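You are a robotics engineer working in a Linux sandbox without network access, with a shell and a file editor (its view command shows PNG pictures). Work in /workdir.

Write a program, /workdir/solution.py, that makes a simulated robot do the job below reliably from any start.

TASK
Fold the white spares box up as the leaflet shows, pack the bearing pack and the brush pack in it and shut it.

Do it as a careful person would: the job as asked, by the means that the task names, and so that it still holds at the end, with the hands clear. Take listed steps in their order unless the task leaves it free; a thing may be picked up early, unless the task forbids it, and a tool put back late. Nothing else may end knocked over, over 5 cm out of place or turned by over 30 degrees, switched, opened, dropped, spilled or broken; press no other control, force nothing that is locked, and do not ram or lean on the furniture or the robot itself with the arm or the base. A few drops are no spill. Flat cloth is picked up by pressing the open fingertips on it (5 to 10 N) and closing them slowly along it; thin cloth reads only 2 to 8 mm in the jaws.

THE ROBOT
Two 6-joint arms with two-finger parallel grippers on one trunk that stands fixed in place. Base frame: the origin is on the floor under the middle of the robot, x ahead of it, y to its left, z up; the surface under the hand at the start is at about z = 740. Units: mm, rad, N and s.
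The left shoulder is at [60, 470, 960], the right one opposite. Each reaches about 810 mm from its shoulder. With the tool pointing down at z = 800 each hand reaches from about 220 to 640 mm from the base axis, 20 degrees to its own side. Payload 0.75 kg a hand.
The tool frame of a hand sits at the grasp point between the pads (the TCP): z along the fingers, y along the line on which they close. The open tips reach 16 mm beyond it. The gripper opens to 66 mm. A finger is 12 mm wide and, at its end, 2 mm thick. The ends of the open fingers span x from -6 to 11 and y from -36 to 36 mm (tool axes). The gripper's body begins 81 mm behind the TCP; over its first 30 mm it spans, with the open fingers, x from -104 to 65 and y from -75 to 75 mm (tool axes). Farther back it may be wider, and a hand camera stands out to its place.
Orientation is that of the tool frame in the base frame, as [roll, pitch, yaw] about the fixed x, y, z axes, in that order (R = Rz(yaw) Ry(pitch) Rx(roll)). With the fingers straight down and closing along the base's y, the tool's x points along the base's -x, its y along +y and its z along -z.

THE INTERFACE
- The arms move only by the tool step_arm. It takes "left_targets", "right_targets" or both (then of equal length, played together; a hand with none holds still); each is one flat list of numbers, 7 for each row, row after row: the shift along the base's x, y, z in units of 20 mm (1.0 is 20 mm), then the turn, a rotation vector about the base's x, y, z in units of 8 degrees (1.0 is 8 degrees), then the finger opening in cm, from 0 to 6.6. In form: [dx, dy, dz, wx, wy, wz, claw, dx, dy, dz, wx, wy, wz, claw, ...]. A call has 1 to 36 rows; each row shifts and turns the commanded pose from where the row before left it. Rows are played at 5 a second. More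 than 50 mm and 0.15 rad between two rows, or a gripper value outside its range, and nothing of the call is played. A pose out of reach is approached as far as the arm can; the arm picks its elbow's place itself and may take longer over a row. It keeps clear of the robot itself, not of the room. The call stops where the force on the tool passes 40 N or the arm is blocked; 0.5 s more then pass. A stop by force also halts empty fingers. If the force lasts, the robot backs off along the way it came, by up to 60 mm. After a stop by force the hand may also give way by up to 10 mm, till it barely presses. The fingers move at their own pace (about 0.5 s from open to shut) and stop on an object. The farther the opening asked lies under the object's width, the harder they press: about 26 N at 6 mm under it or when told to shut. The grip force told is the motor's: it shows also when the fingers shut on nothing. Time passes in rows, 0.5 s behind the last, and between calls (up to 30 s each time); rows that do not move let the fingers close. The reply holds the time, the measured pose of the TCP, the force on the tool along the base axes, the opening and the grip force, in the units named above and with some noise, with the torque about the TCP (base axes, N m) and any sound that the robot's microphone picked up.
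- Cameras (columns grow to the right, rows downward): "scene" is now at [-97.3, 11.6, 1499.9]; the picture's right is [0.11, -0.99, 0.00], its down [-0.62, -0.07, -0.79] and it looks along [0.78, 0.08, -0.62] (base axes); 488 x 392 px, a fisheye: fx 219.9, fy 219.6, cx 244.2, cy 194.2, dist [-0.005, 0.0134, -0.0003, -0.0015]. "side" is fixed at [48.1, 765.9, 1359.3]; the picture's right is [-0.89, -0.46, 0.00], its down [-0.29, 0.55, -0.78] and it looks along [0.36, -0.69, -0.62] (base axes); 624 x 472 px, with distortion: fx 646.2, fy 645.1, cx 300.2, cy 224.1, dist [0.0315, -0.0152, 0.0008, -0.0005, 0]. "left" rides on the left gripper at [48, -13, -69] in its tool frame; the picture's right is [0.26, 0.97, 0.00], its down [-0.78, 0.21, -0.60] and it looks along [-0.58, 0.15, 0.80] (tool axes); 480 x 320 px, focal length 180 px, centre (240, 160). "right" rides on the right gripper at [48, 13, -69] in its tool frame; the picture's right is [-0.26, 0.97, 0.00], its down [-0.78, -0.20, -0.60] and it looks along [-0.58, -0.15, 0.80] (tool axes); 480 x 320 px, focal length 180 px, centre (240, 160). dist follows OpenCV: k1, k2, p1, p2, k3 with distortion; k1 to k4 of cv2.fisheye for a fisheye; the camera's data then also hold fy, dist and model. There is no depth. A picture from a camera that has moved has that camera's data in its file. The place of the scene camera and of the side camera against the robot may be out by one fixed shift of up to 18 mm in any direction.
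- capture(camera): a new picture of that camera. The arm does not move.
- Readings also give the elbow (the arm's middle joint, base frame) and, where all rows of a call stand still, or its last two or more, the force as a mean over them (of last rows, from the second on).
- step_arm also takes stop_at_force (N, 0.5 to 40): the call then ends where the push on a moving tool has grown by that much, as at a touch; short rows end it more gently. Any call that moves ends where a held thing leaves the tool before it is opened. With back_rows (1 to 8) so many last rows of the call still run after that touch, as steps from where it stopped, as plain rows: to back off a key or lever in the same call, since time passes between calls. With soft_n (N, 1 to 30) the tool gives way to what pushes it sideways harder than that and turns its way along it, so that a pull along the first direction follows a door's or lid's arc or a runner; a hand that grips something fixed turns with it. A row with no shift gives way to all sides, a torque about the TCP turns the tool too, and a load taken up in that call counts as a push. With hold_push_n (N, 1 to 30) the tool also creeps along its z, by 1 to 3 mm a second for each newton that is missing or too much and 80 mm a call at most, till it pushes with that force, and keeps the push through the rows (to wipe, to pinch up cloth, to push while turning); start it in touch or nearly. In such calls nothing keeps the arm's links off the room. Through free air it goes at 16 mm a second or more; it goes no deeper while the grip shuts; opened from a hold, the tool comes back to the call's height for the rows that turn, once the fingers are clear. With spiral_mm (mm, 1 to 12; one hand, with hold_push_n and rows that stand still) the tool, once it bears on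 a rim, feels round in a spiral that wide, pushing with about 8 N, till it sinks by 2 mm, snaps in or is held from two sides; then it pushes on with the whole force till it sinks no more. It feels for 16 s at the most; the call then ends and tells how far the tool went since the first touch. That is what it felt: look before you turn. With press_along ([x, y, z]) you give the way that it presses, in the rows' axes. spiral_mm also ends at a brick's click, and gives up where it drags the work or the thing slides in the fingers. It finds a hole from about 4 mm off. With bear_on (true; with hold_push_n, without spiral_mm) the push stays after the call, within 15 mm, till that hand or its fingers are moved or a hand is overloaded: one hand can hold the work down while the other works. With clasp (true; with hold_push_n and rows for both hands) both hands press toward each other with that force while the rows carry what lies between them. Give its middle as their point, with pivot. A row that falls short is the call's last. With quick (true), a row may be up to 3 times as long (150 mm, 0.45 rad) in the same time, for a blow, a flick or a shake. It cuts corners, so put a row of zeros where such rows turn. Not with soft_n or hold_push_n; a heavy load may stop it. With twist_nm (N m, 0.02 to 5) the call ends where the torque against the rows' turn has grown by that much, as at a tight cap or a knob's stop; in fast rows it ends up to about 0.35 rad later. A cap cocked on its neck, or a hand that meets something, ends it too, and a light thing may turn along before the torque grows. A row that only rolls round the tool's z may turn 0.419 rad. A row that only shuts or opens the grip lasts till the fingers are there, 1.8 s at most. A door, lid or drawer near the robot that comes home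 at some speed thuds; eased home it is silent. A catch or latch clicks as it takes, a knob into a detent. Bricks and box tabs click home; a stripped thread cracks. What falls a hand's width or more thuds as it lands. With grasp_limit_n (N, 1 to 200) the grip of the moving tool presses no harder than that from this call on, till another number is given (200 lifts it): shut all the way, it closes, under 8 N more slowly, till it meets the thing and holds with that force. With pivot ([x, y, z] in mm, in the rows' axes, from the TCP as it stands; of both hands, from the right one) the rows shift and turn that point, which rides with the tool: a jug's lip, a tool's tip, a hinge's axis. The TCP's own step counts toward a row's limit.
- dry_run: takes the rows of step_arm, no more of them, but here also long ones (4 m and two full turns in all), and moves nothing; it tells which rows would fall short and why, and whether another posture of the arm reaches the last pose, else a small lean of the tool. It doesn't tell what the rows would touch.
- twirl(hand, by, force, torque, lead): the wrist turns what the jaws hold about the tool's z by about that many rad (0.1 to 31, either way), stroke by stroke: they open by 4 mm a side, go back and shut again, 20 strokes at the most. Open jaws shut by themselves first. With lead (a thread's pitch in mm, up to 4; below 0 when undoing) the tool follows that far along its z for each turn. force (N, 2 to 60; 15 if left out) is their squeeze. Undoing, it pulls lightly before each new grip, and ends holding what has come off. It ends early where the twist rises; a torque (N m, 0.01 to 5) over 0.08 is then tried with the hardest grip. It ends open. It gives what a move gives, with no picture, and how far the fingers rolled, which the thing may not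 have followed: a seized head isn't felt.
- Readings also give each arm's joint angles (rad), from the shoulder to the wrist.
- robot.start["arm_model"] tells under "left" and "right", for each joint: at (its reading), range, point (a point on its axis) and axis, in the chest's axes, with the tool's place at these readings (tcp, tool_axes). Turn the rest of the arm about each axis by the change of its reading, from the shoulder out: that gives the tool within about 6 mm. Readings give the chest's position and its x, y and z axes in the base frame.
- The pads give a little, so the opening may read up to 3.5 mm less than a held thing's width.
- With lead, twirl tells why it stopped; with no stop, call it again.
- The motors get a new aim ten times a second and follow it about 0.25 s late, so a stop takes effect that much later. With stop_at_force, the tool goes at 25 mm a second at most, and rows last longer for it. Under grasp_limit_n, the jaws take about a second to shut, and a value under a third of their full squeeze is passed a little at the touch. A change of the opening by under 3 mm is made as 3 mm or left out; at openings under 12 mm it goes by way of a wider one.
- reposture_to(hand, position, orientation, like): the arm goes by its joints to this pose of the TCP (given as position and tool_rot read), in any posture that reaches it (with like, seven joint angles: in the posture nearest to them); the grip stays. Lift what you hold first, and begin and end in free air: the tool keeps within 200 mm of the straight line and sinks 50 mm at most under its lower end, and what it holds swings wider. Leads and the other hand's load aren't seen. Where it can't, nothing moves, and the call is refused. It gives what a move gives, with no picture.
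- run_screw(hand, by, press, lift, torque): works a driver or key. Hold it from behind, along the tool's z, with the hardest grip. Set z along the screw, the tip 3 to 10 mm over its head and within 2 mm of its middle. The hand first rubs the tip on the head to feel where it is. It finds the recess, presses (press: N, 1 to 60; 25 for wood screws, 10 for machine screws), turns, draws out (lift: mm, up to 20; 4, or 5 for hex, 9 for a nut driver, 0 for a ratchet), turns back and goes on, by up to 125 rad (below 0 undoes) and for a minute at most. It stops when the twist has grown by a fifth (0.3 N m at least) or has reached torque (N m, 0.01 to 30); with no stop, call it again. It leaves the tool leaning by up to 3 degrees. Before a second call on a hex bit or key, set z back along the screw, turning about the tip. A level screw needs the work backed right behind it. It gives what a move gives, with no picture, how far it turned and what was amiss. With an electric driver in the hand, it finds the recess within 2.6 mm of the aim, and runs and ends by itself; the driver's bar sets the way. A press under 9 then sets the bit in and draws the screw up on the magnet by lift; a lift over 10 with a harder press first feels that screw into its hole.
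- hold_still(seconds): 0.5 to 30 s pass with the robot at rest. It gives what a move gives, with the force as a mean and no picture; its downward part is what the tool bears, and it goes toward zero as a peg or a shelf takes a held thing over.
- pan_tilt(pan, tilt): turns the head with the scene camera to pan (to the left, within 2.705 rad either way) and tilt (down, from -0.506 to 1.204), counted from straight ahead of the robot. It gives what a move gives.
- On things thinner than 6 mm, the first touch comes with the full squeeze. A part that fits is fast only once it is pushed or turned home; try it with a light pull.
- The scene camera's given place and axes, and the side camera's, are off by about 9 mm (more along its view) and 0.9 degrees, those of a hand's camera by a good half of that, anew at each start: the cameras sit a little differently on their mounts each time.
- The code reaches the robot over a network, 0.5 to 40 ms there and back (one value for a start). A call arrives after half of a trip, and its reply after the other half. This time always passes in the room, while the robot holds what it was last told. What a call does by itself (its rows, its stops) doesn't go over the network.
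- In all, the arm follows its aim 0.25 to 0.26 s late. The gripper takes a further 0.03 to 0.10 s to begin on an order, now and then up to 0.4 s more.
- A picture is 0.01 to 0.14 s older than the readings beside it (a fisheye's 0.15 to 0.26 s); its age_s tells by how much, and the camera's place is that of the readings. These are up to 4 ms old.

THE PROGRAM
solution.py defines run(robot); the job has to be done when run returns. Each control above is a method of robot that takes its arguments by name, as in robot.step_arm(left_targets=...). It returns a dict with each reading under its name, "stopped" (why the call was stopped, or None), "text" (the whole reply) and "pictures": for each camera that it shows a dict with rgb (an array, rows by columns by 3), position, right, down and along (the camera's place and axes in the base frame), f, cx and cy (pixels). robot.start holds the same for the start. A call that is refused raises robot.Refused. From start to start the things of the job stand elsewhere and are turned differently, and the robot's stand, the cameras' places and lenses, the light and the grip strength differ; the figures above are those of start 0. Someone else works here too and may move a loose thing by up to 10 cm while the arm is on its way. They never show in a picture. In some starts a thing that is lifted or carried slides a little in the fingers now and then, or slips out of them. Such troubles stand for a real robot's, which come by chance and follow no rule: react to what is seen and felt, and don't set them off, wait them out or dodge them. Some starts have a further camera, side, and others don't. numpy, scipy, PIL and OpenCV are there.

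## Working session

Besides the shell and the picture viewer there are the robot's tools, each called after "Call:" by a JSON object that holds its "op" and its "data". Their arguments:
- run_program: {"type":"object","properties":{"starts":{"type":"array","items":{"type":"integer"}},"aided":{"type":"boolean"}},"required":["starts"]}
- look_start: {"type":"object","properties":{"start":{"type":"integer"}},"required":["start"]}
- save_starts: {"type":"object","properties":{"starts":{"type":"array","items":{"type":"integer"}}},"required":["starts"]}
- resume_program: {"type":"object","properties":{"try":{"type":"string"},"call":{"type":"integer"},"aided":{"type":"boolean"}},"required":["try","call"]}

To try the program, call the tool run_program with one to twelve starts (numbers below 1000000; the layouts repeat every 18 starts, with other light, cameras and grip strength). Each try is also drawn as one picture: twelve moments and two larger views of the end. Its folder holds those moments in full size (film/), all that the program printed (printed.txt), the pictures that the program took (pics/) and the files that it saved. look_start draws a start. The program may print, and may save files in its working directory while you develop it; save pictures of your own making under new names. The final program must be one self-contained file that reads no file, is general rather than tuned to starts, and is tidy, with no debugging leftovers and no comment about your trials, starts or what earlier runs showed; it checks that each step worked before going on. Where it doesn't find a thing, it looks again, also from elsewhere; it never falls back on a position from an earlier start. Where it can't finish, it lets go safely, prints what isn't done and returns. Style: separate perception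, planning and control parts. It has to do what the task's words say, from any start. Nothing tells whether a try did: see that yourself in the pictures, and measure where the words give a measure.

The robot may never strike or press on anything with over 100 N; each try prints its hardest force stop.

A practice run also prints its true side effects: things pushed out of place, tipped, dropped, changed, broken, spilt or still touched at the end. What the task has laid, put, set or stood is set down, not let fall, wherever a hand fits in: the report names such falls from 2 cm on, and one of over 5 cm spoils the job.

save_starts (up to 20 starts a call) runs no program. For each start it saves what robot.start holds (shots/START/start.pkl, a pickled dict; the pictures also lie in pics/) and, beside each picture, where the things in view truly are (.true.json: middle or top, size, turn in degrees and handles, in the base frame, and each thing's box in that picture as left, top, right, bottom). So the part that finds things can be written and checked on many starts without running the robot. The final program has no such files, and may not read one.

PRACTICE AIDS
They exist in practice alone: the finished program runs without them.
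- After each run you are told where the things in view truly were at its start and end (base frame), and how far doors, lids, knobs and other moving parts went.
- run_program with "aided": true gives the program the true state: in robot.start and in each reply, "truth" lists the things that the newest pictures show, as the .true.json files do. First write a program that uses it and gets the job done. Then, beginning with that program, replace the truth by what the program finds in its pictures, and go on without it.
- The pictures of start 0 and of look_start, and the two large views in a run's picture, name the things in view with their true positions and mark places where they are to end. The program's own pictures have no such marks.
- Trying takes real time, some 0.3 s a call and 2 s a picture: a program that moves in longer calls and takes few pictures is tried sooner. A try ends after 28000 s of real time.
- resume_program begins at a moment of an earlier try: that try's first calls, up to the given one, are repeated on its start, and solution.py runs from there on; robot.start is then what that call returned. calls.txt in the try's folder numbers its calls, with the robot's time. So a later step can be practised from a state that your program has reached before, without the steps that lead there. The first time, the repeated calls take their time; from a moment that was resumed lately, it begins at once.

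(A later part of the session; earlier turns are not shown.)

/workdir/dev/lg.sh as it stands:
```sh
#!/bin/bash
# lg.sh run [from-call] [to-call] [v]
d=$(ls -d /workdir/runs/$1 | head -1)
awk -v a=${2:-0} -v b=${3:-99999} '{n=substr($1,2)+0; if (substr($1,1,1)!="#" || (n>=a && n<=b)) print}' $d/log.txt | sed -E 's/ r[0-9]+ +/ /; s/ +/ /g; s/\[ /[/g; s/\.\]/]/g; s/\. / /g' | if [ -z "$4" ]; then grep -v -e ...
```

```bash
cd /workdir && dev/lg.sh 047_start20 332 513 v | grep -v " fit " | grep -e TOUCH -e '>>' -e FAIL -e '!!' -e '--' | sed -E 's/ (L|R|LF|RF|LB|RB)=[-0-9/]+//g' | cut -c1-150
```

```text
#332 t607 -- work 
#334 t611 >> confirm left cpu0.1 (400.8,31.1,738.6,0.3) err [-3.8 -1.3 -1.4 -0.1] I=23/20
#337 t615 TOUCH l tip[-82.8 23.6 28.2] lag[-1.3 -1.4 0.2] F[-4 3 2] w1.7 | I=20 T=1 
#338 t616 TOUCH l tip[-82.7 23.6 27.3] lag[-1.2 -1.4 -0.7] F[-1 1 15] w1.7 | I=20 T=1 
#340 t618 >> confirm right cpu0.1 (400.3,30.3,738.6,-0.6) err [-2.1 -2.5 -1.4 -0.7] I=23/20
#344 t626 TOUCH r tip[46 -61 65.4] lag[4 -4.6 0.9] F[-4 -6 2] w66.0 | F=78 I=21 T=1 
#346 t633 TOUCH r tip[42.6 -102.4 65 ] lag[0.6 -0.1 0.5] F[5 4 -2] w66.0 | F=43 I=21 T=1 
#350 t645 TOUCH r tip[45.1 -66.9 66.3] lag[3.1 0.2 1.8] F[-4 -4 1] w54.1 | F=90 I=43 T=13 
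#351 t646 TOUCH r tip[45.4 -63.9 47.1] lag[3.4 -1 0.5] F[-4 -5 3] w51.0 | F=90 I=90 T=16 
#352 t648 TOUCH r tip[42.5 -69.9 24.8] lag[0.5 -1.5 -7 ] F[-4 -3 7] w37.4 | F=90 I=127 T=22 
#353 t650 TOUCH r tip[39.6 -71.2 18.7] lag[-2.4 1.4 -7.4] F[0 2 4] w29.6 | F=90 I=126 T=32 
#354 t652 !! stopped in row 3 (right hand): the held thing left the tool; the commanded pose is now the measured one
#354 t652 TOUCH r tip[38.1 -74.3 26.3] lag[0 0 0] F[-5 -5 0] w19.0 | B=1 F=90 I=122 T=42 STOPPED
#355 t654 !! stopped in row 2 (right hand): the held thing left the tool; the commanded pose is now the measured one
#355 t654 TOUCH r tip[39 -74.9 27.4] lag[0 0 0] F[-5 -6 -2] w18.0 | F=90 I=124 T=39 STOPPED
#355 t654 FAIL in work : a move was stopped
#355 t654 -- let_go 
#356 t655 TOUCH r tip[38.8 -73.6 27.6] lag[-0.2 1.3 0.2] F[1 1 2] w34.3 | F=89 I=115 T=34 
#359 t661 TOUCH l tip[-79.7 21.2 29.3] lag[1.6 -3.4 1.3] F[-1 0 -4] w17.3 | LW=1 F=52 I=73 T=21 
#363 t669 >> look cpu15.6 (403.5,30.2,738.6,-0.3) err [-2.9 -2.6 -1.4 -0.4] F=52/51 T=0/21 I=92/73
#363 t669 -- work 
#366 t691 >> confirm left cpu0.1 (402.6,30.8,738.6,-0.0) err [-3.8 -2.2 -1.4 -0.2] F=52/51 T=0/21 I=92/73
#369 t694 TOUCH l tip[-81.9 23.2 29.1] lag[-0.4 -1.8 1.1] F[-4 3 3] w1.7 | LW=1 F=51 I=72 T=21 
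#370 t695 TOUCH l tip[-81.7 23.1 28.7] lag[-0.2 -1.9 0.7] F[-1 -0 16] w1.7 | LW=1 F=51 I=72 T=21 
#373 t704 TOUCH r tip[43.1 -66.7 55.4] lag[1.1 -2 1.1] F[-6 -7 3] w49.3 | LW=1 F=82 I=77 T=21 
#374 t705 TOUCH r tip[41.4 -65.1 43.2] lag[-0.6 -2.2 -3.4] F[-5 -7 3] w49.3 | LW=1 F=82 I=89 T=25 
#375 t706 TOUCH r tip[38.3 -76.3 15.5] lag[-3.7 -8 -16.3] F[-5 -4 2] w37.1 | LW=1 F=90 I=123 T=34 
#376 t709 TOUCH r tip[36.5 -75 14.6] lag[-5.5 -2.4 -11.5] F[-6 -5 3] w29.2 | LW=1 F=90 I=126 T=35 
#377 t710 TOUCH r tip[34.5 -75.4 19 ] lag[-7.5 1.6 -9 ] F[5 12 -6] w19.0 | B=1 LW=1 F=90 I=127 T=40 
#378 t713 TOUCH r tip[36.1 -76.8 21 ] lag[-5.9 1.4 -5 ] F[5 8 -6] w13.9 | B=2 LW=1 F=90 I=124 T=48 
#379 t714 TOUCH l tip[-81.2 24.8 25.5] lag[0.3 -0.2 -2.5] F[-1 1 0] w29.9 | B=1 LW=1 F=90 I=123 T=52 
#385 t723 TOUCH l tip[-55.1 -76.6 67.3] lag[-0.7 -5.1 6.8] F[-4 4 17] w0.0 | LW=1 F=90 I=119 T=60 
#386 t725 TOUCH l tip[-54.8 -77.3 67.1] lag[-1 -5.8 7.8] F[-4 4 26] w0.0 | B=-1 LW=1 F=90 I=119 T=61 
#387 t726 TOUCH l tip[-54.7 -77.6 67 ] lag[-1.2 -6.1 8.7] F[-5 6 31] w0.0 | LW=1 F=90 I=118 T=62 
#388 t728 TOUCH r tip[43.1 -81.3 26.2] lag[1.1 -3.1 0.2] F[3 2 -6] w8.5 | LW=1 F=90 I=116 T=64 
#389 t730 TOUCH r tip[43.2 -81.4 26.3] lag[1.2 -3.2 0.3] F[3 -0 -6] w8.5 | LW=1 F=90 I=114 T=66 
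#392 t733 TOUCH l tip[-56.1 -79.6 66.7] lag[-1.7 -5.1 6.2] F[-3 -2 18] w0.0 | B=1 LW=1 F=90 I=113 T=67 
#393 t735 TOUCH l tip[-55.9 -79.5 66.5] lag[-2 -5 7.3] F[-5 6 24] w0.0 | B=2 LW=1 F=90 I=112 T=68 
#394 t737 TOUCH l tip[-55.8 -79.8 66.3] lag[-2.3 -5.3 8 ] F[-4 2 34] w0.0 | B=2 LW=1 F=90 I=111 T=69 
#395 t739 TOUCH r tip[42.3 -80.1 27.2] lag[0.3 -1.9 1.2] F[2 1 -7] w8.5 | B=2 LW=1 F=90 I=110 T=70 
#396 t740 TOUCH r tip[42.4 -80.2 27.2] lag[0.4 -2 1.2] F[2 1 -7] w8.5 | B=2 LW=1 F=90 I=110 T=70 
#399 t744 TOUCH l tip[-55.1 -73.2 67 ] lag[-0.7 -4.2 6.5] F[-2 -2 19] w0.0 | B=1 LW=1 F=90 I=110 T=70 
#400 t745 TOUCH l tip[-54.9 -73.6 66.9] lag[-1 -4.6 7.7] F[-2 -3 28] w0.0 | B=1 LW=1 F=90 I=110 T=70 
#401 t747 TOUCH l tip[-54.8 -73.8 66.8] lag[-1.3 -4.8 8.5] F[-3 1 32] w0.0 | B=1 LW=1 F=90 I=110 T=70 
#402 t749 TOUCH r tip[41.2 -78.8 27.9] lag[-0.8 -0.6 1.9] F[1 0 -8] w8.5 | B=2 LW=1 F=90 I=110 T=70 
#403 t751 TOUCH r tip[41.3 -78.9 27.9] lag[-0.7 -0.7 1.9] F[1 -0 -6] w8.5 | B=2 LW=1 F=90 I=110 T=71 
#405 t754 TOUCH r tip[41.1 -78.2 28.8] lag[-0.9 0 2.8] F[0 -0 -0] w31.3 | LW=1 F=88 I=98 T=49 
#414 t790 >> look cpu44.2 (410.7,31.5,738.6,-0.9) err [-2.9 -2.1 -1.4 -0.5] F=53/52 T=0/38 I=111/75
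#414 t790 -- work 
#416 t825 >> confirm left cpu0.1 (409.7,32.3,738.6,-0.6) err [-3.9 -1.3 -1.4 -0.2] F=53/52 T=0/38 I=111/75
#419 t829 TOUCH l tip[-81.1 25.2 28.3] lag[0.4 0.2 0.3] F[-4 4 1] w1.7 | LW=1 F=52 I=74 T=38 
#420 t830 TOUCH l tip[-80.7 25.2 27.8] lag[0.8 0.2 -0.2] F[-4 1 15] w1.7 | LW=1 F=52 I=74 T=38 
#423 t838 TOUCH r tip[44.1 -66.9 53.1] lag[2.1 -2 1.7] F[-7 -8 0] w47.9 | LW=1 F=80 I=72 T=38 
#424 t839 TOUCH r tip[43.4 -65.4 45.2] lag[1.4 -2.5 -1.3] F[5 6 -2] w51.0 | LW=1 F=80 I=75 T=39 
#425 t841 TOUCH r tip[40.3 -76.9 14.6] lag[-1.7 -8.6 -17.1] F[-6 -7 2] w37.7 | LW=1 F=89 I=107 T=55 
#426 t843 TOUCH r tip[38.6 -75.1 12.5] lag[-3.4 -2.5 -13.6] F[-5 -6 1] w29.2 | LW=1 F=89 I=110 T=55 
#427 t844 TOUCH r tip[36.3 -76.4 17.5] lag[-5.7 0.6 -10.5] F[5 11 -7] w18.0 | B=1 LW=1 F=90 I=116 T=56 
#428 t847 TOUCH r tip[40 -77.3 23.4] lag[-2 0.9 -2.6] F[5 8 1] w8.5 | B=1 LW=1 F=90 I=120 T=60 
#429 t849 TOUCH l tip[-78.7 25.9 25.7] lag[2.8 0.9 -2.3] F[-0 0 2] w29.6 | LW=1 F=90 I=120 T=60 
#435 t857 TOUCH l tip[-55.1 -76.2 65.9] lag[-0.7 -4.7 5.5] F[-6 10 16] w0.0 | B=-2 LW=1 F=90 I=117 T=62 
#436 t859 TOUCH l tip[-55.1 -77 65.6] lag[-1.2 -5.5 6.4] F[-4 7 25] w0.0 | B=-2 LW=1 F=90 I=115 T=65 
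#437 t861 TOUCH l tip[-54.7 -77.3 64.9] lag[-1.2 -5.8 6.6] F[-5 6 33] w0.0 | B=-2 LW=1 F=90 I=111 T=69 
#438 t862 TOUCH r tip[44.6 -81.1 26.4] lag[2.6 -2.9 0.4] F[3 1 -7] w8.8 | B=-2 LW=1 F=90 I=110 T=70 
#439 t864 TOUCH r tip[44.7 -81.3 26.3] lag[2.7 -3.1 0.3] F[3 1 -8] w8.8 | B=-1 LW=1 F=90 I=110 T=70 
#442 t868 TOUCH l tip[-55.1 -77.3 65.6] lag[-0.8 -2.8 5.1] F[-4 0 19] w0.0 | B=1 LW=1 F=90 I=110 T=70 
#443 t869 TOUCH l tip[-54.9 -77.6 65.4] lag[-1.1 -3.1 6.2] F[-6 8 24] w0.0 | B=1 LW=1 F=90 I=110 T=70 
#444 t871 TOUCH l tip[-55.1 -78.4 65.2] lag[-1.6 -3.9 7 ] F[-4 2 32] w0.0 | LW=1 F=90 I=110 T=70 
#445 t873 TOUCH r tip[43.8 -80.2 27.2] lag[1.8 -2 1.2] F[4 2 -6] w8.5 | LW=1 F=90 I=109 T=71 
#446 t874 TOUCH r tip[43.8 -80.3 27.3] lag[1.8 -2.1 1.3] F[3 1 -7] w8.5 | LW=1 F=90 I=109 T=71 
#449 t878 TOUCH l tip[-55.9 -71.4 65.6] lag[-1.5 -2.4 5.1] F[-3 4 17] w0.0 | B=1 LW=1 F=90 I=110 T=70 
#450 t880 TOUCH l tip[-55.4 -72.6 65.4] lag[-1.5 -3.6 6.2] F[-4 6 24] w0.0 | B=-1 LW=1 F=90 I=110 T=70 
#451 t881 TOUCH l tip[-55 -73.4 65.3] lag[-1.5 -4.4 7 ] F[-5 6 32] w0.0 | B=-1 LW=1 F=90 I=110 T=71 
#452 t883 TOUCH r tip[43.5 -79.4 27.9] lag[1.5 -1.2 1.9] F[2 0 -7] w8.8 | B=-1 LW=1 F=90 I=110 T=71 
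#453 t885 TOUCH r tip[43.6 -79.5 27.9] lag[1.6 -1.3 1.9] F[4 1 -7] w8.8 | B=-1 LW=1 F=90 I=110 T=71 
#455 t888 TOUCH r tip[43 -78 27.4] lag[1 0.2 1.4] F[8 9 -0] w30.6 | LW=1 F=88 I=98 T=51 
#464 t917 >> look cpu22.6 (415.4,35.6,738.6,-2.4) err [-2.4 -1.8 -1.4 -0.4] F=53/52 T=0/39 I=111/75
#464 t917 -- work 
#468 t944 >> locate_pack bearing pack cpu0.1 -> (323.0,-376.0,740.0,0.0) (415.4,35.6,738.6,-2.4) err [-2.5 -1.6 -1.4 -0.3] F=53/52 T=0/39 I=111/75
#469 t944 >> locate_pack brush pack cpu0.1 -> (460.4,-375.9,740.0,-1.4) (415.4,35.6,738.6,-2.4) err [-2.5 -1.6 -1.4 -0.3] F=53/52 T=0/39 I=111/75
#469 t944 -- shift_box 
#471 t947 >> confirm left cpu0.1 (415.1,35.3,738.6,-2.3) err [-2.7 -2.1 -1.4 -0.4] F=53/52 T=0/39 I=111/75
#473 t950 TOUCH l tip[-80.7 0.7 30.3] lag[0.8 0.7 0.3] F[-4 5 1] w1.7 | LW=1 F=52 I=75 T=39 RW=1 K=1 
#474 t951 TOUCH l tip[-94.9 -13.5 30.7] lag[1.5 1.1 -0.3] F[-3 7 1] w1.7 | LW=1 F=52 I=75 T=39 RW=1 K=1 
#475 t952 TOUCH l tip[-96.2 -15.5 29.7] lag[0.2 -0.9 -0.3] F[-3 5 1] w34.3 | LW=1 F=52 I=75 T=39 RW=1 K=1 
#479 t960 >> look cpu0.3 (401.4,21.7,738.6,0.2) err [-2.4 -3.1 -1.4 -0.5] F=55/52 T=0/39 I=111/75
#482 t967 >> confirm left cpu0.1 (400.0,22.9,738.6,0.4) err [-3.8 -1.9 -1.4 -0.3] F=55/52 T=0/39 I=111/75
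#485 t970 TOUCH l tip[-81.1 23.9 28.9] lag[0.4 -1.1 0.9] F[-5 4 3] w2.0 | LW=1 F=52 I=75 T=39 RW=1 K=1 
#486 t971 TOUCH l tip[-80.8 23.9 28.7] lag[0.7 -1.1 0.7] F[-2 0 14] w2.0 | LW=1 F=52 I=75 T=39 RW=1 K=1 
#489 t978 TOUCH r tip[45.3 -67 53.7] lag[3.3 -2 2.3] F[-6 -7 -0] w48.6 | LW=1 F=83 I=72 T=38 RW=1 K=1 
#490 t979 TOUCH r tip[43.7 -66.8 45.1] lag[1.7 -3.9 -1.4] F[6 5 -1] w48.6 | LW=1 F=82 I=74 T=39 RW=1 K=1 
#491 t981 TOUCH r tip[39.3 -77.5 16 ] lag[-2.7 -9.1 -15.7] F[-5 -5 2] w38.1 | LW=1 F=88 I=105 T=53 RW=1 K=1 
#492 t983 TOUCH r tip[37.8 -76.6 14.4] lag[-4.2 -4 -11.7] F[-5 -6 2] w29.6 | LW=1 F=89 I=109 T=54 RW=1 K=1 
#493 t984 TOUCH r tip[39.6 -75.8 24.5] lag[-2.4 1.2 -3.5] F[5 9 -4] w18.7 | B=1 LW=2 F=90 I=112 T=54 RW=1 K=1 
#494 t987 TOUCH r tip[41.9 -78.5 25.3] lag[-0.1 -0.3 -0.7] F[3 5 -4] w8.8 | B=1 LW=2 F=90 I=120 T=60 RW=1 K=1 
#495 t989 TOUCH l tip[-78.8 24.5 26.8] lag[2.7 -0.5 -1.2] F[0 0 1] w29.9 | LW=2 F=90 I=119 T=60 RW=1 K=1 
#501 t997 TOUCH l tip[-54.9 -76.7 65.8] lag[-0.5 -5.2 5.3] F[-7 9 17] w0.0 | B=-2 LW=2 F=90 I=115 T=65 RW=1 K=1 
#502 t999 TOUCH l tip[-54.7 -77.2 65.2] lag[-0.8 -5.7 6 ] F[-4 3 26] w0.0 | B=-2 LW=2 F=90 I=112 T=68 RW=1 K=1 
#503 t1001 TOUCH l tip[-54.4 -77.5 64.9] lag[-0.9 -6 6.6] F[-5 5 34] w0.0 | B=-2 LW=1 F=90 I=110 T=70 RW=1 K=1 
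#504 t1002 TOUCH r tip[44.9 -81.3 26.9] lag[2.9 -3.1 0.9] F[4 2 -8] w8.8 | B=-2 LW=1 F=90 I=109 T=71 D=-1 RW=1 K=1 
#505 t1004 !! heard: click, click
#505 t1004 TOUCH r tip[45 -81.5 26.9] lag[3 -3.3 0.9] F[3 2 -6] w8.8 | B=-2 LW=1 F=90 I=99 T=82 D=-1 RW=1 K=1 
#507 t1007 TOUCH r tip[42.7 -79.4 26.9] lag[0.7 -1.2 0.9] F[1 -1 -2] w29.6 | LW=1 F=90 I=99 T=80 RW=1 K=1 
#512 t1015 >> look cpu0.3 (406.2,20.5,738.6,0.2) err [-1.6 -3.7 -1.4 -0.5] F=90/90 T=87/80 I=92/99
#513 t1017 -- lift lid flap
#513 t1017 -- work 
```

```bash
cd /workdir && for a in "047_start24 299 409" "047_start30 294 335" "046_start7 0 9999"; do echo == $a; dev/lg.sh $a v | grep -v " fit " | grep -e TOUCH -e '>> look' -e FAIL -e '!!' -e CHECKP | sed -E 's/ (L|R|LF|RF|LB|RB|LW|RW|K|D)=[-0-9/]+//g; s/TOUCH //' | awk '/CHECKPOINT fold lid flap/{exit} {print}' | cut -c1-130; done
```

```text
== 047_start24 299 409
#299 t541 CHECKPOINT fold_front call 299
#304 t549 l tip[-82.1 23.8 27.5] lag[-0.6 -1.2 -0.5] F[-3 4 1] w1.9 | I=20 T=1 
#305 t550 l tip[-81.5 24.1 27.4] lag[-0 -0.9 -0.6] F[-4 4 15] w1.9 | I=20 T=1 
#311 t559 r tip[45.9 -59.5 65.1] lag[3.9 -3.2 0.6] F[-6 -9 2] w66.0 | F=80 I=21 T=1 
#313 t567 r tip[42.2 -101.7 65.5] lag[0.2 0.6 1 ] F[6 4 -2] w66.0 | F=44 I=21 T=1 
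#317 t578 r tip[43.3 -68.4 65.7] lag[1.3 -1.3 1.2] F[-3 -5 2] w53.8 | F=90 I=43 T=13 
#318 t580 r tip[44.4 -65 46.4] lag[2.4 -2.1 -0.1] F[-4 -4 4] w50.2 | F=90 I=88 T=19 
#319 t582 r tip[44.8 -67.1 36.5] lag[2.8 1.2 4.7] F[-4 -2 14] w37.9 | F=90 I=113 T=21 
#320 t584 !! stopped in row 8 (right hand): the held thing left the tool; the commanded pose is now the measured one
#320 t584 r tip[43.5 -67.7 30 ] lag[0 0 0] F[7 8 5] w29.5 | F=90 I=114 T=32 STOPPED
#321 t586 r tip[36.7 -75.1 16 ] lag[-5.3 -2.6 -10.1] F[2 4 4] w29.3 | F=90 I=121 T=37 
#322 t588 !! stopped in row 3 (right hand): the held thing left the tool; the commanded pose is now the measured one
#322 t588 r tip[37 -77.6 19.8] lag[0 0 0] F[-6 -7 -2] w16.8 | F=90 I=123 T=46 B=1 STOPPED
#323 t590 r tip[37.8 -77.1 19.8] lag[-4.2 -0.1 -8.2] F[4 8 -0] w19.0 | F=90 I=124 T=40 
#324 t592 r tip[39.2 -79.4 20 ] lag[-2.8 -1.2 -6 ] F[6 8 0] w12.7 | F=90 I=123 T=50 
#325 t594 l tip[-79.4 15.9 31.7] lag[4.6 -6.4 3.7] F[-0 -0 -3] w30.0 | F=90 I=122 T=55 
#331 t603 l tip[-57 -68.5 43.2] lag[-2.7 3 -17.2] F[-1 -0 2] w0.0 | F=90 I=120 T=60 
#332 t604 l tip[-56.6 -65 33.7] lag[-2.7 6.5 -25.5] F[0 1 8] w0.0 | F=90 I=120 T=60 B=1 
#333 t606 l tip[-55.8 -64.4 32.6] lag[-2.3 7.1 -25.7] F[-2 8 16] w0.0 | F=90 I=119 T=60 B=1 
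#334 t608 r tip[42.6 -81.2 25 ] lag[0.6 -3 -1 ] F[1 1 -3] w8.4 | F=90 I=119 T=60 B=1 
#335 t610 r tip[42.6 -81.1 25.2] lag[0.6 -2.9 -0.8] F[2 2 -2] w8.4 | F=90 I=119 T=60 B=1 
#338 t613 l tip[-56.6 -71.7 47.2] lag[-2.2 2.8 -13.2] F[-0 -1 6] w0.0 | F=90 I=119 T=60 
#339 t615 l tip[-57.3 -66.8 33.8] lag[-3.4 7.7 -25.5] F[1 -2 12] w0.0 | F=90 I=119 T=61 B=-1 
#340 t616 l tip[-56.9 -66 33.2] lag[-3.4 8.5 -25.1] F[-3 8 16] w0.0 | F=90 I=119 T=61 
#341 t618 r tip[42.7 -80.7 26 ] lag[0.7 -2.5 -0 ] F[1 1 -2] w8.4 | F=90 I=119 T=61 
#342 t620 r tip[42.7 -80.7 26.1] lag[0.7 -2.5 0.1] F[1 0 -3] w8.4 | F=90 I=119 T=61 
#345 t623 l tip[-57.4 -64.2 42.3] lag[-3 4.8 -18.1] F[-3 6 1] w0.0 | F=90 I=119 T=61 B=1 
#346 t625 l tip[-58.8 -61.9 33.2] lag[-4.9 7.1 -26 ] F[-0 0 5] w0.0 | F=90 I=119 T=61 B=1 
#347 t626 l tip[-56.6 -60 30.6] lag[-3.1 9 -27.7] F[1 4 12] w0.0 | F=90 I=119 T=61 B=1 
#348 t628 r tip[41.1 -78.9 27.1] lag[-0.9 -0.7 1.1] F[-1 1 -2] w8.4 | F=90 I=119 T=61 B=1 
#349 t630 r tip[41.1 -78.9 27.2] lag[-0.9 -0.7 1.2] F[-1 1 -2] w8.4 | F=90 I=119 T=61 B=1 
#351 t633 r tip[41.5 -78.9 27.8] lag[-0.5 -0.7 1.8] F[0 1 -1] w29.8 | F=88 I=103 T=45 
#356 t641 >> look cpu15.7 (405.4,44.7,740.1,0.1) err [4 1 0.1 0.4] F=54/52 T=0/34 I=104/73
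#357 t658 CHECKPOINT clear_packs call 357
#364 t666 l tip[-82.4 -0.6 30.7] lag[-0.9 -0.6 0.7] F[-4 5 2] w1.9 | F=52 I=73 T=34 
#365 t667 l tip[-86.9 -19.3 30.9] lag[-0 0.2 -0.1] F[-4 7 1] w1.9 | F=52 I=73 T=34 
#366 t669 l tip[-87.1 -20.3 29.9] lag[-0.3 -0.7 -0.1] F[-3 5 1] w33.6 | F=52 I=73 T=34 
#370 t677 >> look cpu0.3 (403.3,25.0,740.1,0.6) err [4.9 0 0.1 0.4] F=55/52 T=0/34 I=104/73
#376 t687 l tip[-83 23.8 28.6] lag[-1.5 -1.2 0.6] F[-3 3 2] w1.9 | F=52 I=73 T=34 
#377 t688 l tip[-82.5 23.9 28.4] lag[-1 -1.1 0.4] F[-4 5 16] w1.9 | F=52 I=73 T=34 
#380 t696 r tip[43.1 -66.9 53.1] lag[1.1 -2 1.7] F[-7 -8 2] w45.8 | F=84 I=73 T=34 
#381 t697 r tip[42 -64.6 44.5] lag[0 -1.7 -2.1] F[6 4 -1] w49.2 | F=84 I=76 T=35 
#382 t698 r tip[39.8 -74.8 18.5] lag[-2.2 -6.5 -13.3] F[-5 -6 3] w37.4 | F=89 I=108 T=46 
#383 t701 r tip[37.9 -73.5 15.5] lag[-4.1 -0.9 -10.6] F[-7 -6 2] w29.5 | F=89 I=110 T=49 
#384 t702 r tip[37 -74.6 24.8] lag[-5 2.4 -3.2] F[6 9 -0] w19.0 | F=90 I=116 T=48 
#385 t705 r tip[39.3 -77.4 25.1] lag[-2.7 0.8 -0.9] F[2 3 -4] w8.6 | F=90 I=121 T=58 
#386 t707 l tip[-80.6 25 26.5] lag[0.9 -0 -1.5] F[-1 2 1] w30.0 | F=90 I=120 T=59 
#392 t715 l tip[-55.9 -73.8 60.1] lag[-1.5 -2.3 -0.4] F[-4 5 14] w0.0 | F=90 I=119 T=60 B=-1 
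#393 t717 l tip[-55.4 -74.4 59.9] lag[-1.5 -2.9 0.7] F[-5 5 23] w0.0 | F=90 I=118 T=61 B=-1 
#394 t718 l tip[-54.8 -75.2 59.1] lag[-1.3 -3.7 0.8] F[-3 2 30] w0.0 | F=90 I=112 T=68 B=-2 
#395 t720 r tip[42.1 -79.2 27.7] lag[0.1 -1 1.7] F[4 2 -6] w8.6 | F=90 I=109 T=71 B=-2 
#396 t722 r tip[42.2 -79.3 27.8] lag[0.2 -1.1 1.8] F[3 2 -6] w8.9 | F=90 I=104 T=76 B=-1 
#399 t725 l tip[-57.7 -70.6 49.3] lag[-3.4 3.9 -11.2] F[-4 10 9] w0.0 | F=90 I=103 T=77 B=1 
#400 t727 l tip[-57.6 -71.4 49.2] lag[-3.8 3.1 -10 ] F[-1 1 19] w0.0 | F=90 I=102 T=78 B=-1 
#401 t729 !! heard: click, click
#401 t729 l tip[-57.4 -71.9 48.9] lag[-3.9 2.6 -9.4] F[-4 8 25] w0.0 | F=90 I=100 T=80 B=-1 
#403 t731 r tip[42.6 -77.8 29.4] lag[0.6 0.4 3.4] F[6 6 -1] w29.8 | F=90 I=100 T=79 
#408 t740 >> look cpu0.2 (408.1,21.6,740.1,1.0) err [5.5 -1.8 0.1 0.6] F=90/90 T=87/79 I=92/100
== 047_start30 294 335
#294 t562 CHECKPOINT fold_front call 294
#299 t570 l tip[-82.1 25 28.9] lag[-0.6 0 0.9] F[-3 3 0] w2.1 | T=1 I=19 
#300 t571 l tip[-81.9 24.9 28.2] lag[-0.4 -0.1 0.2] F[1 1 20] w2.1 | T=1 I=19 
#306 t581 r tip[44.4 -61.3 65.4] lag[2.4 -4.9 1 ] F[-5 -7 2] w65.9 | F=75 T=2 I=20 
#308 t588 r tip[42.4 -101.8 63.1] lag[0.4 0.5 -1.4] F[5 5 -2] w65.7 | F=42 T=2 I=20 
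#312 t600 r tip[44.6 -67.6 67.4] lag[2.6 -0.5 3 ] F[-3 -3 1] w55.9 | F=90 T=12 I=39 
#313 t602 r tip[44.1 -63.9 48.4] lag[2.1 -1.1 1.8] F[-5 -6 4] w50.2 | F=89 T=17 I=88 
#314 t604 r tip[42.4 -72.6 26.9] lag[0.4 -4.2 -4.8] F[-5 -3 7] w37.8 | F=90 T=20 I=132 
#315 t606 r tip[38.5 -72 19.4] lag[-3.5 0.6 -6.6] F[-6 -5 4] w29.6 | F=90 T=31 I=129 
#316 t607 r tip[33.5 -73.3 21.3] lag[-8.5 3.7 -6.7] F[7 12 -4] w19.3 | B=1 F=90 T=36 I=128 
#317 t610 r tip[34.3 -74.8 21.8] lag[-7.7 3.4 -4.2] F[0 3 -5] w14.9 | B=1 F=90 T=44 I=126 
#318 t611 l tip[-83.6 25.9 24.8] lag[-0.8 1.4 -3.2] F[-1 0 1] w30.2 | B=1 F=90 T=48 I=125 
#324 t620 l tip[-55.7 -78.5 66.8] lag[-1.3 -7 6.4] F[-7 9 17] w0.0 | B=-2 F=90 T=61 I=119 
#325 t622 l tip[-55.4 -78.9 66.4] lag[-1.5 -7.4 7.2] F[-4 2 27] w0.0 | B=-2 F=90 T=62 I=118 
#326 t624 l tip[-55 -78.4 64.9] lag[-1.5 -6.9 6.6] F[-4 4 29] w0.0 | B=-2 F=90 T=77 I=104 
#327 t626 !! heard: click, click
#327 t626 r tip[43 -81.7 24.7] lag[1 -3.5 -1.3] F[1 -2 -8] w8.6 | B=-1 F=90 T=81 I=100 
#329 t628 r tip[42.3 -80.2 25 ] lag[0.3 -2 -1 ] F[2 0 -2] w30.0 | F=90 T=78 I=101 
#334 t637 >> look cpu0.3 (411.3,31.8,738.7,1.0) err [-2.5 -1.4 -1.3 0.3] F=90/90 T=87/78 I=92/101
== 046_start7 0 9999
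#289 t527 CHECKPOINT fold left side 86 7 call 289
#290 t528 CHECKPOINT fold right side 86 7 call 290
#291 t529 CHECKPOINT fold_ear left front ear 89 call 291
#292 t530 CHECKPOINT fold_ear right front ear 89 call 292
#293 t531 CHECKPOINT fold_ear left back ear 92 call 293
#294 t532 CHECKPOINT fold_ear right back ear 92 call 294
#295 t533 CHECKPOINT fold_front call 295
#300 t541 l tip[-82.8 23.9 28 ] lag[-1.3 -1.1 -0 ] F[-4 3 2] w1.7 | I=20 T=1 
#301 t542 l tip[-82.5 24.1 27.4] lag[-1 -0.9 -0.6] F[-3 5 16] w1.7 | I=20 T=1 
#307 t552 r tip[45.3 -59.9 65.5] lag[3.3 -3.6 1 ] F[-6 -7 2] w66.1 | I=21 T=1 F=78 
#309 t560 r tip[41.1 -100.9 65.1] lag[-0.9 1.4 0.6] F[6 4 -2] w65.8 | I=21 T=1 F=43 
#313 t572 r tip[43.6 -67.7 67 ] lag[1.6 -0.6 2.6] F[-3 -3 1] w56.0 | I=41 T=12 F=90 
#314 t574 r tip[44.4 -63.8 46.1] lag[2.4 -0.9 -0.4] F[-5 -6 4] w50.1 | I=93 T=13 F=90 
#315 t575 r tip[42.8 -70 28.4] lag[0.8 -1.7 -3.4] F[-3 -3 9] w37.0 | I=127 T=19 F=90 
#316 t578 r tip[37.4 -73.1 16.1] lag[-4.6 -0.5 -10 ] F[-4 -4 5] w30.0 | I=125 T=35 F=90 
#317 t580 !! stopped in row 3 (right hand): the held thing left the tool; the commanded pose is now the measured one
#317 t580 r tip[34.2 -75.3 17.4] lag[0 0 0] F[-6 -6 -2] w16.8 | I=124 T=45 F=90 B=1 STOPPED
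#317 t580 FAIL in work : a move was stopped
#318 t582 r tip[33.4 -73.9 17.6] lag[-0.8 1.4 0.2] F[-3 -3 0] w32.5 | I=120 T=34 F=90 
#321 t587 l tip[-81.9 20.2 29.6] lag[1.4 -3.7 1.6] F[0 -0 -3] w17.6 | I=72 T=20 F=51 
#325 t595 >> look cpu11.9 (399.9,30.3,739.0,0.9) err [1.2 0.7 -1 -0.1] F=53/51 T=0/20 I=92/72
#331 t616 l tip[-82.7 23.8 27.2] lag[-1.2 -1.2 -0.8] F[-4 3 2] w1.7 | I=72 T=20 F=51 
#332 t617 l tip[-82.3 23.9 26.7] lag[-0.8 -1.1 -1.3] F[-3 1 15] w1.7 | I=72 T=20 F=51 
#335 t624 r tip[43.2 -66.9 55.1] lag[1.2 -2.2 0.7] F[-6 -7 2] w49.8 | I=79 T=21 F=80 
#336 t626 r tip[42.3 -64.4 43.4] lag[0.3 -1.5 -3.2] F[-6 -6 2] w49.8 | I=90 T=25 F=81 
#337 t627 r tip[39 -76 15.2] lag[-3 -7.6 -16.6] F[-6 -6 3] w37.2 | I=125 T=34 F=90 
#338 t630 r tip[36.4 -74.9 11.3] lag[-5.6 -2.3 -14.8] F[-6 -6 3] w29.1 | I=128 T=35 F=90 
#339 t632 !! stopped in row 3 (right hand): the held thing left the tool; the commanded pose is now the measured one
#339 t632 r tip[35.5 -74.9 19.4] lag[0 0 0] F[-6 -6 1] w18.5 | I=126 T=41 F=90 B=1 STOPPED
#339 t632 FAIL in work : a move was stopped
#340 t634 r tip[35 -73.5 19 ] lag[-0.5 1.5 -0.4] F[-2 -2 -0] w34.2 | I=120 T=32 F=89 
#343 t640 l tip[-80.8 21.3 29.3] lag[0.7 -3.7 1.3] F[-1 0 -4] w17.6 | I=76 T=21 F=52 
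#347 t647 >> look cpu6.5 (399.5,30.1,739.0,0.9) err [0.1 0.9 -1 0.1] F=53/52 T=0/21 I=95/76
#353 t663 l tip[-82.4 23.4 29 ] lag[-0.9 -1.6 1 ] F[-3 5 3] w1.7 | I=76 T=21 F=52 
#354 t664 l tip[-82.1 23.4 28.5] lag[-0.6 -1.6 0.5] F[-4 5 17] w1.7 | I=76 T=21 F=52 
#357 t673 r tip[43.3 -65.9 53.1] lag[1.3 -1.1 -0.1] F[-6 -8 2] w48.4 | I=79 T=21 F=85 
#358 t674 r tip[42.9 -65.5 41.6] lag[0.9 -2.6 -4.9] F[-5 -7 2] w48.2 | I=90 T=25 F=84 
#359 t675 r tip[40.7 -75.2 13.8] lag[-1.3 -6.9 -18 ] F[-6 -7 2] w37.2 | I=122 T=33 F=90 
#360 t678 r tip[37.9 -75 9.4] lag[-4.1 -2.4 -16.7] F[-7 -7 1] w29.1 | I=125 T=36 F=90 
#361 t680 !! stopped in row 3 (right hand): the held thing left the tool; the commanded pose is now the measured one
#361 t680 r tip[37.1 -77 16.7] lag[0 0 0] F[-6 -6 1] w19.0 | I=123 T=44 F=90 B=1 STOPPED
#361 t680 FAIL in work : a move was stopped
#362 t681 r tip[37.1 -75.3 16.8] lag[-0 1.7 0.1] F[1 3 1] w35.6 | I=118 T=35 F=89 
#365 t687 l tip[-79.5 19.8 31.6] lag[2 -5.2 3.6] F[-2 1 -4] w17.6 | I=76 T=22 F=52 
#369 t694 >> look cpu6.5 (399.4,28.5,739.0,0.7) err [1.2 0.6 -1 0.1] F=53/52 T=0/22 I=96/76
#375 t711 l tip[-81.8 23.2 28.5] lag[-0.3 -1.8 0.5] F[-5 4 3] w1.7 | I=76 T=22 F=52 
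#376 t712 l tip[-81.3 23.4 28.1] lag[0.2 -1.6 0.1] F[-4 4 16] w1.7 | I=76 T=22 F=52 
#379 t720 r tip[43.5 -66.8 54.6] lag[1.5 -2 1.6] F[-6 -7 2] w48.2 | I=79 T=22 F=82 
#380 t721 r tip[42.4 -65.1 42.9] lag[0.4 -2.2 -3.6] F[-5 -6 1] w48.2 | I=89 T=26 F=82 
#381 t722 r tip[39.9 -77.3 15.3] lag[-2.1 -8.9 -16.5] F[-7 -5 2] w37.2 | I=124 T=35 F=90 
#382 t725 r tip[37.5 -76.1 12.6] lag[-4.5 -3.6 -13.5] F[-5 -5 1] w29.1 | I=126 T=36 F=90 
#383 t726 r tip[34.1 -76.2 15.8] lag[-7.9 0.8 -11.2] F[7 8 -5] w18.5 | I=126 T=41 F=90 B=1 
#384 t728 r tip[36 -77 16.6] lag[-6 1.2 -7.4] F[7 10 -5] w14.3 | I=125 T=47 F=90 B=1 
#385 t730 l tip[-81.1 23 26.8] lag[0.4 -2 -1.2] F[-2 1 1] w29.7 | I=124 T=50 F=90 B=1 
#391 t738 l tip[-56.8 -79.3 66.2] lag[-2.5 -4.3 5.9] F[-5 7 18] w0.0 | I=119 T=60 F=90 B=-1 
#392 t740 l tip[-56.6 -80.5 65.1] lag[-2.9 -5.5 6.3] F[-3 0 29] w0.0 | I=112 T=68 F=90 B=-1 
#393 t742 l tip[-56.1 -81.1 64.6] lag[-2.8 -6.1 7 ] F[-3 -1 39] w0.0 | I=109 T=71 F=90 B=-1 
#394 t744 !! heard: click, click
#394 t744 r tip[43.6 -82.1 21.5] lag[1.6 -3.9 -2.5] F[4 3 -7] w8.1 | I=99 T=82 F=90 B=-1 
#395 t745 r tip[43.2 -80.8 22 ] lag[1.2 -2.6 -2 ] F[8 6 -1] w29.4 | I=91 T=90 F=90 
#401 t755 >> look cpu0.2 (406.6,25.7,739.0,1.5) err [2 -1.7 -1 0.4] F=90/90 T=87/88 I=92/91
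```

```bash
cd /workdir && ls runs/047_start24 | grep -v ck_ ; cat runs/047_start24/printed.txt | tail -5; for a in "047_start24 604 645" "047_start30 507 546"; do echo == $a; dev/lg.sh $a v | grep -v " fit " | sed -E 's/ (L|R|LF|RF|LB|RB|LW|RW|K|D|F|T|I|B)=[-0-9/]+//g; s/TOUCH //' | cut -c1-150 | head -32; done
```

```text
calls.txt
film
film.png
log.txt
pics
pics.pkl
printed.txt
rec.pkl
solution.py
== 047_start24 604 645
#604 t1180 CHECKPOINT pack bearing pack call 604
#605 t1184 free l tip[-88.2 425.8 248.9] lag[0.5 -0.3 5 ] F[1 -0 -3] w66.0 | 
#607 t1195 free r tip[-13.2 -15.2 254.9] lag[0.7 -2.8 -1.9] F[-4 -7 -1] w63.6 | 
#608 t1195 >> is_packed bearing pack cpu0.1 (387.9,-26.3,740.1,-0.1) err [5.1 1.9 0.1 -0.2]
#610 t1205 free r tip[-85.4 -373.4 246.3] lag[1.7 0.5 2.4] F[3 1 2] w63.6 | 
#611 t1205 >> locate_pack bearing pack cpu0.1 -> (321.6,-379.5,740.0,-0.0) (387.9,-26.3,740.1,-0.1) err [5 2 0.1 -0.1]
#611 t1205 -- carry_pack bearing pack 75.0
#612 t1206 free r tip[-67.4 -354.5 134.5] lag[-1.9 -1.1 -5.4] F[1 0 2] w63.6 | 
#614 t1208 free r tip[-67.9 -346.8 35.5] lag[-2 -1.5 0.6] F[2 -0 2] w63.6 | 
#615 t1208 free r tip[-67.1 -345.5 7.5] lag[-1.1 -0.2 0.6] F[2 1 2] w63.6 | 
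#616 t1210 r tip[-67.6 -345.6 5.8] lag[-1.6 -0.3 -1.1] F[-1 -1 12] w47.5 | 
#617 t1211 free r tip[-63.2 -343.1 38.2] lag[2.7 2.2 1.3] F[-2 -1 -5] w47.5 | 
#618 t1212 !! stopped in row 4 (right hand): the held thing left the tool; the commanded pose is now the measured one
#618 t1212 free r tip[-47.3 -257.1 37.2] lag[0 0 0] F[1 2 1] w0.0 | STOPPED
#618 t1212 FAIL in carry_pack bearing pack 75.0 : a move was stopped
#618 t1212 -- let_go 
#619 t1214 r tip[-47.6 -257.1 37.1] lag[-0.2 0 -0.1] F[2 1 0] w0.0 | 
#620 t1215 free r tip[-49.2 -258 136.3] lag[-1.9 -1 -0.8] F[-0 1 -4] w0.0 | 
#621 t1217 free r tip[-87.3 -373.9 245.1] lag[-0.2 -0 1.2] F[5 2 1] w0.0 | 
#623 t1227 free r tip[-11.2 5 273.7] lag[1.7 0.8 -1.2] F[-5 -8 -4] w66.0 | 
#624 t1227 >> look cpu0.3 (391.3,-30.1,740.1,0.6) err [8.6 -2 0.1 0.6]
#625 t1228 free r tip[-16 -10.4 258.1] lag[-1.3 1.2 1.8] F[6 7 2] w66.0 | 
#626 t1228 >> is_packed bearing pack cpu0.1 (391.3,-30.1,740.1,0.6) err [8.6 -2 0.1 0.6]
#628 t1238 free r tip[-93.6 -368.9 243.9] lag[1.7 -0.1 -0 ] F[4 1 1] w66.0 | 
#629 t1238 >> locate_pack bearing pack cpu0.1 -> (328.7,-364.7,740.0,0.8) (391.3,-30.1,740.1,0.6) err [8.4 -1.9 0.1 0.7]
#629 t1238 -- carry_pack bearing pack 75.0
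#630 t1240 free r tip[-66.2 -337 136.2] lag[0.1 -3.2 -3.7] F[0 0 3] w66.0 | 
#632 t1241 free r tip[-67.1 -325.8 34.7] lag[-0.7 0.3 -0.2] F[2 -2 2] w66.0 | 
#633 t1242 free r tip[-67.4 -324.6 5.2] lag[-1 1.5 -1.7] F[1 1 3] w66.0 | 
#634 t1243 r tip[-67.9 -324.7 3.5] lag[-1.5 1.4 -3.4] F[1 0 2] w47.5 | 
#635 t1244 free r tip[-64.4 -323.6 38.6] lag[2.1 2.5 1.7] F[-2 -1 -5] w47.5 | 
#636 t1247 free r tip[0.4 -18.5 84.8] lag[0.4 -2.5 0.4] F[-5 -7 -1] w47.5 | 
== 047_start30 507 546
#507 t1018 CHECKPOINT pack bearing pack call 507
#508 t1024 free r tip[-13.6 -12.5 258.9] lag[-0.3 0.9 1.6] F[-5 -7 -2] w65.9 | 
#509 t1024 >> is_packed bearing pack cpu0.1 (386.9,-23.8,738.7,-0.7) err [-3.3 -0.6 -1.3 0.1]
#511 t1034 free r tip[-80.9 -376.6 246.1] lag[1.7 0.6 0.8] F[4 2 2] w65.9 | 
#512 t1034 >> locate_pack bearing pack cpu0.1 -> (462.3,-375.4,740.0,1.1) (386.9,-23.8,738.7,-0.7) err [-3.4 -0.4 -1.3 0.4]
#512 t1034 -- carry_pack bearing pack 75.0
#513 t1036 free r tip[79.5 -351.4 141.4] lag[0.1 -0.6 0.2] F[-6 -0 -0] w65.9 | 
#515 t1038 free r tip[75.6 -347 35.7] lag[-0.7 0.1 -0.6] F[2 0 2] w65.9 | 
#516 t1038 free r tip[74.5 -346.7 9 ] lag[-1.7 0.3 0.7] F[2 0 2] w65.9 | 
#517 t1040 r tip[74.5 -347 8 ] lag[-1.8 0 -0.3] F[-4 -2 6] w47.5 | 
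#518 t1040 free r tip[76 -346.5 39.4] lag[-0.2 0.6 1.1] F[-1 -1 -5] w47.5 | 
#519 t1043 !! stopped in row 6 (right hand): the held thing left the tool; the commanded pose is now the measured one
#519 t1043 free r tip[47.6 -212.9 46 ] lag[0 0 0] F[2 2 0] w0.0 | STOPPED
#519 t1043 FAIL in carry_pack bearing pack 75.0 : a move was stopped
#519 t1043 -- let_go 
#520 t1044 r tip[47.5 -213 46 ] lag[-0.1 -0.1 0 ] F[1 1 -0] w0.0 | 
#521 t1045 free r tip[47.8 -212.9 143.6] lag[0.4 -0 -2.4] F[-1 -1 -2] w0.0 | 
#522 t1047 free r tip[-84.4 -373 244.8] lag[-1.7 4.2 -0.5] F[4 2 1] w0.0 | 
#524 t1057 free r tip[-12.9 -0.6 275.4] lag[-0.6 -3.3 -0.3] F[-5 -8 -3] w65.9 | 
#525 t1057 >> look cpu0.3 (389.3,-25.9,738.7,-0.6) err [-1 -2.8 -1.3 0.1]
#526 t1059 free r tip[-13.7 -14.3 257.1] lag[-0.2 -1 -0.2] F[5 7 2] w65.9 | 
#527 t1059 >> is_packed bearing pack cpu0.1 (389.3,-25.9,738.7,-0.6) err [-1 -2.8 -1.3 0.1]
#529 t1069 free r tip[-84.7 -374.8 245.4] lag[0.5 0.2 0.1] F[5 1 1] w65.9 | 
#530 t1069 >> locate_pack bearing pack cpu0.1 -> (449.7,-314.5,740.0,0.1) (389.3,-25.9,738.7,-0.6) err [-1.1 -2.6 -1.3 0.4]
#530 t1069 -- carry_pack bearing pack 75.0
#531 t1071 free r tip[63.9 -289.7 140 ] lag[0.4 -1.8 -1.3] F[-5 -1 -1] w65.9 | 
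#533 t1072 free r tip[62 -284.8 35.8] lag[0.7 0.6 -0.5] F[2 0 2] w65.9 | 
#534 t1073 free r tip[61.5 -284.8 8.2] lag[0.2 0.7 -0.1] F[2 -0 1] w65.9 | 
#535 t1074 r tip[61.6 -284.9 7.1] lag[0.3 0.5 -1.2] F[1 -0 10] w47.5 | 
#536 t1075 free r tip[60.3 -286.1 37.1] lag[-1 -0.6 -1.2] F[-1 -1 -5] w47.5 | 
#537 t1078 free r tip[-4.9 -18.3 87.2] lag[-4.9 -2.3 2.8] F[-6 -7 -2] w47.5 | 
#538 t1079 free r tip[-1.7 -13.6 30 ] lag[-1.7 2.4 0.6] F[0 2 0] w47.5 | 
```

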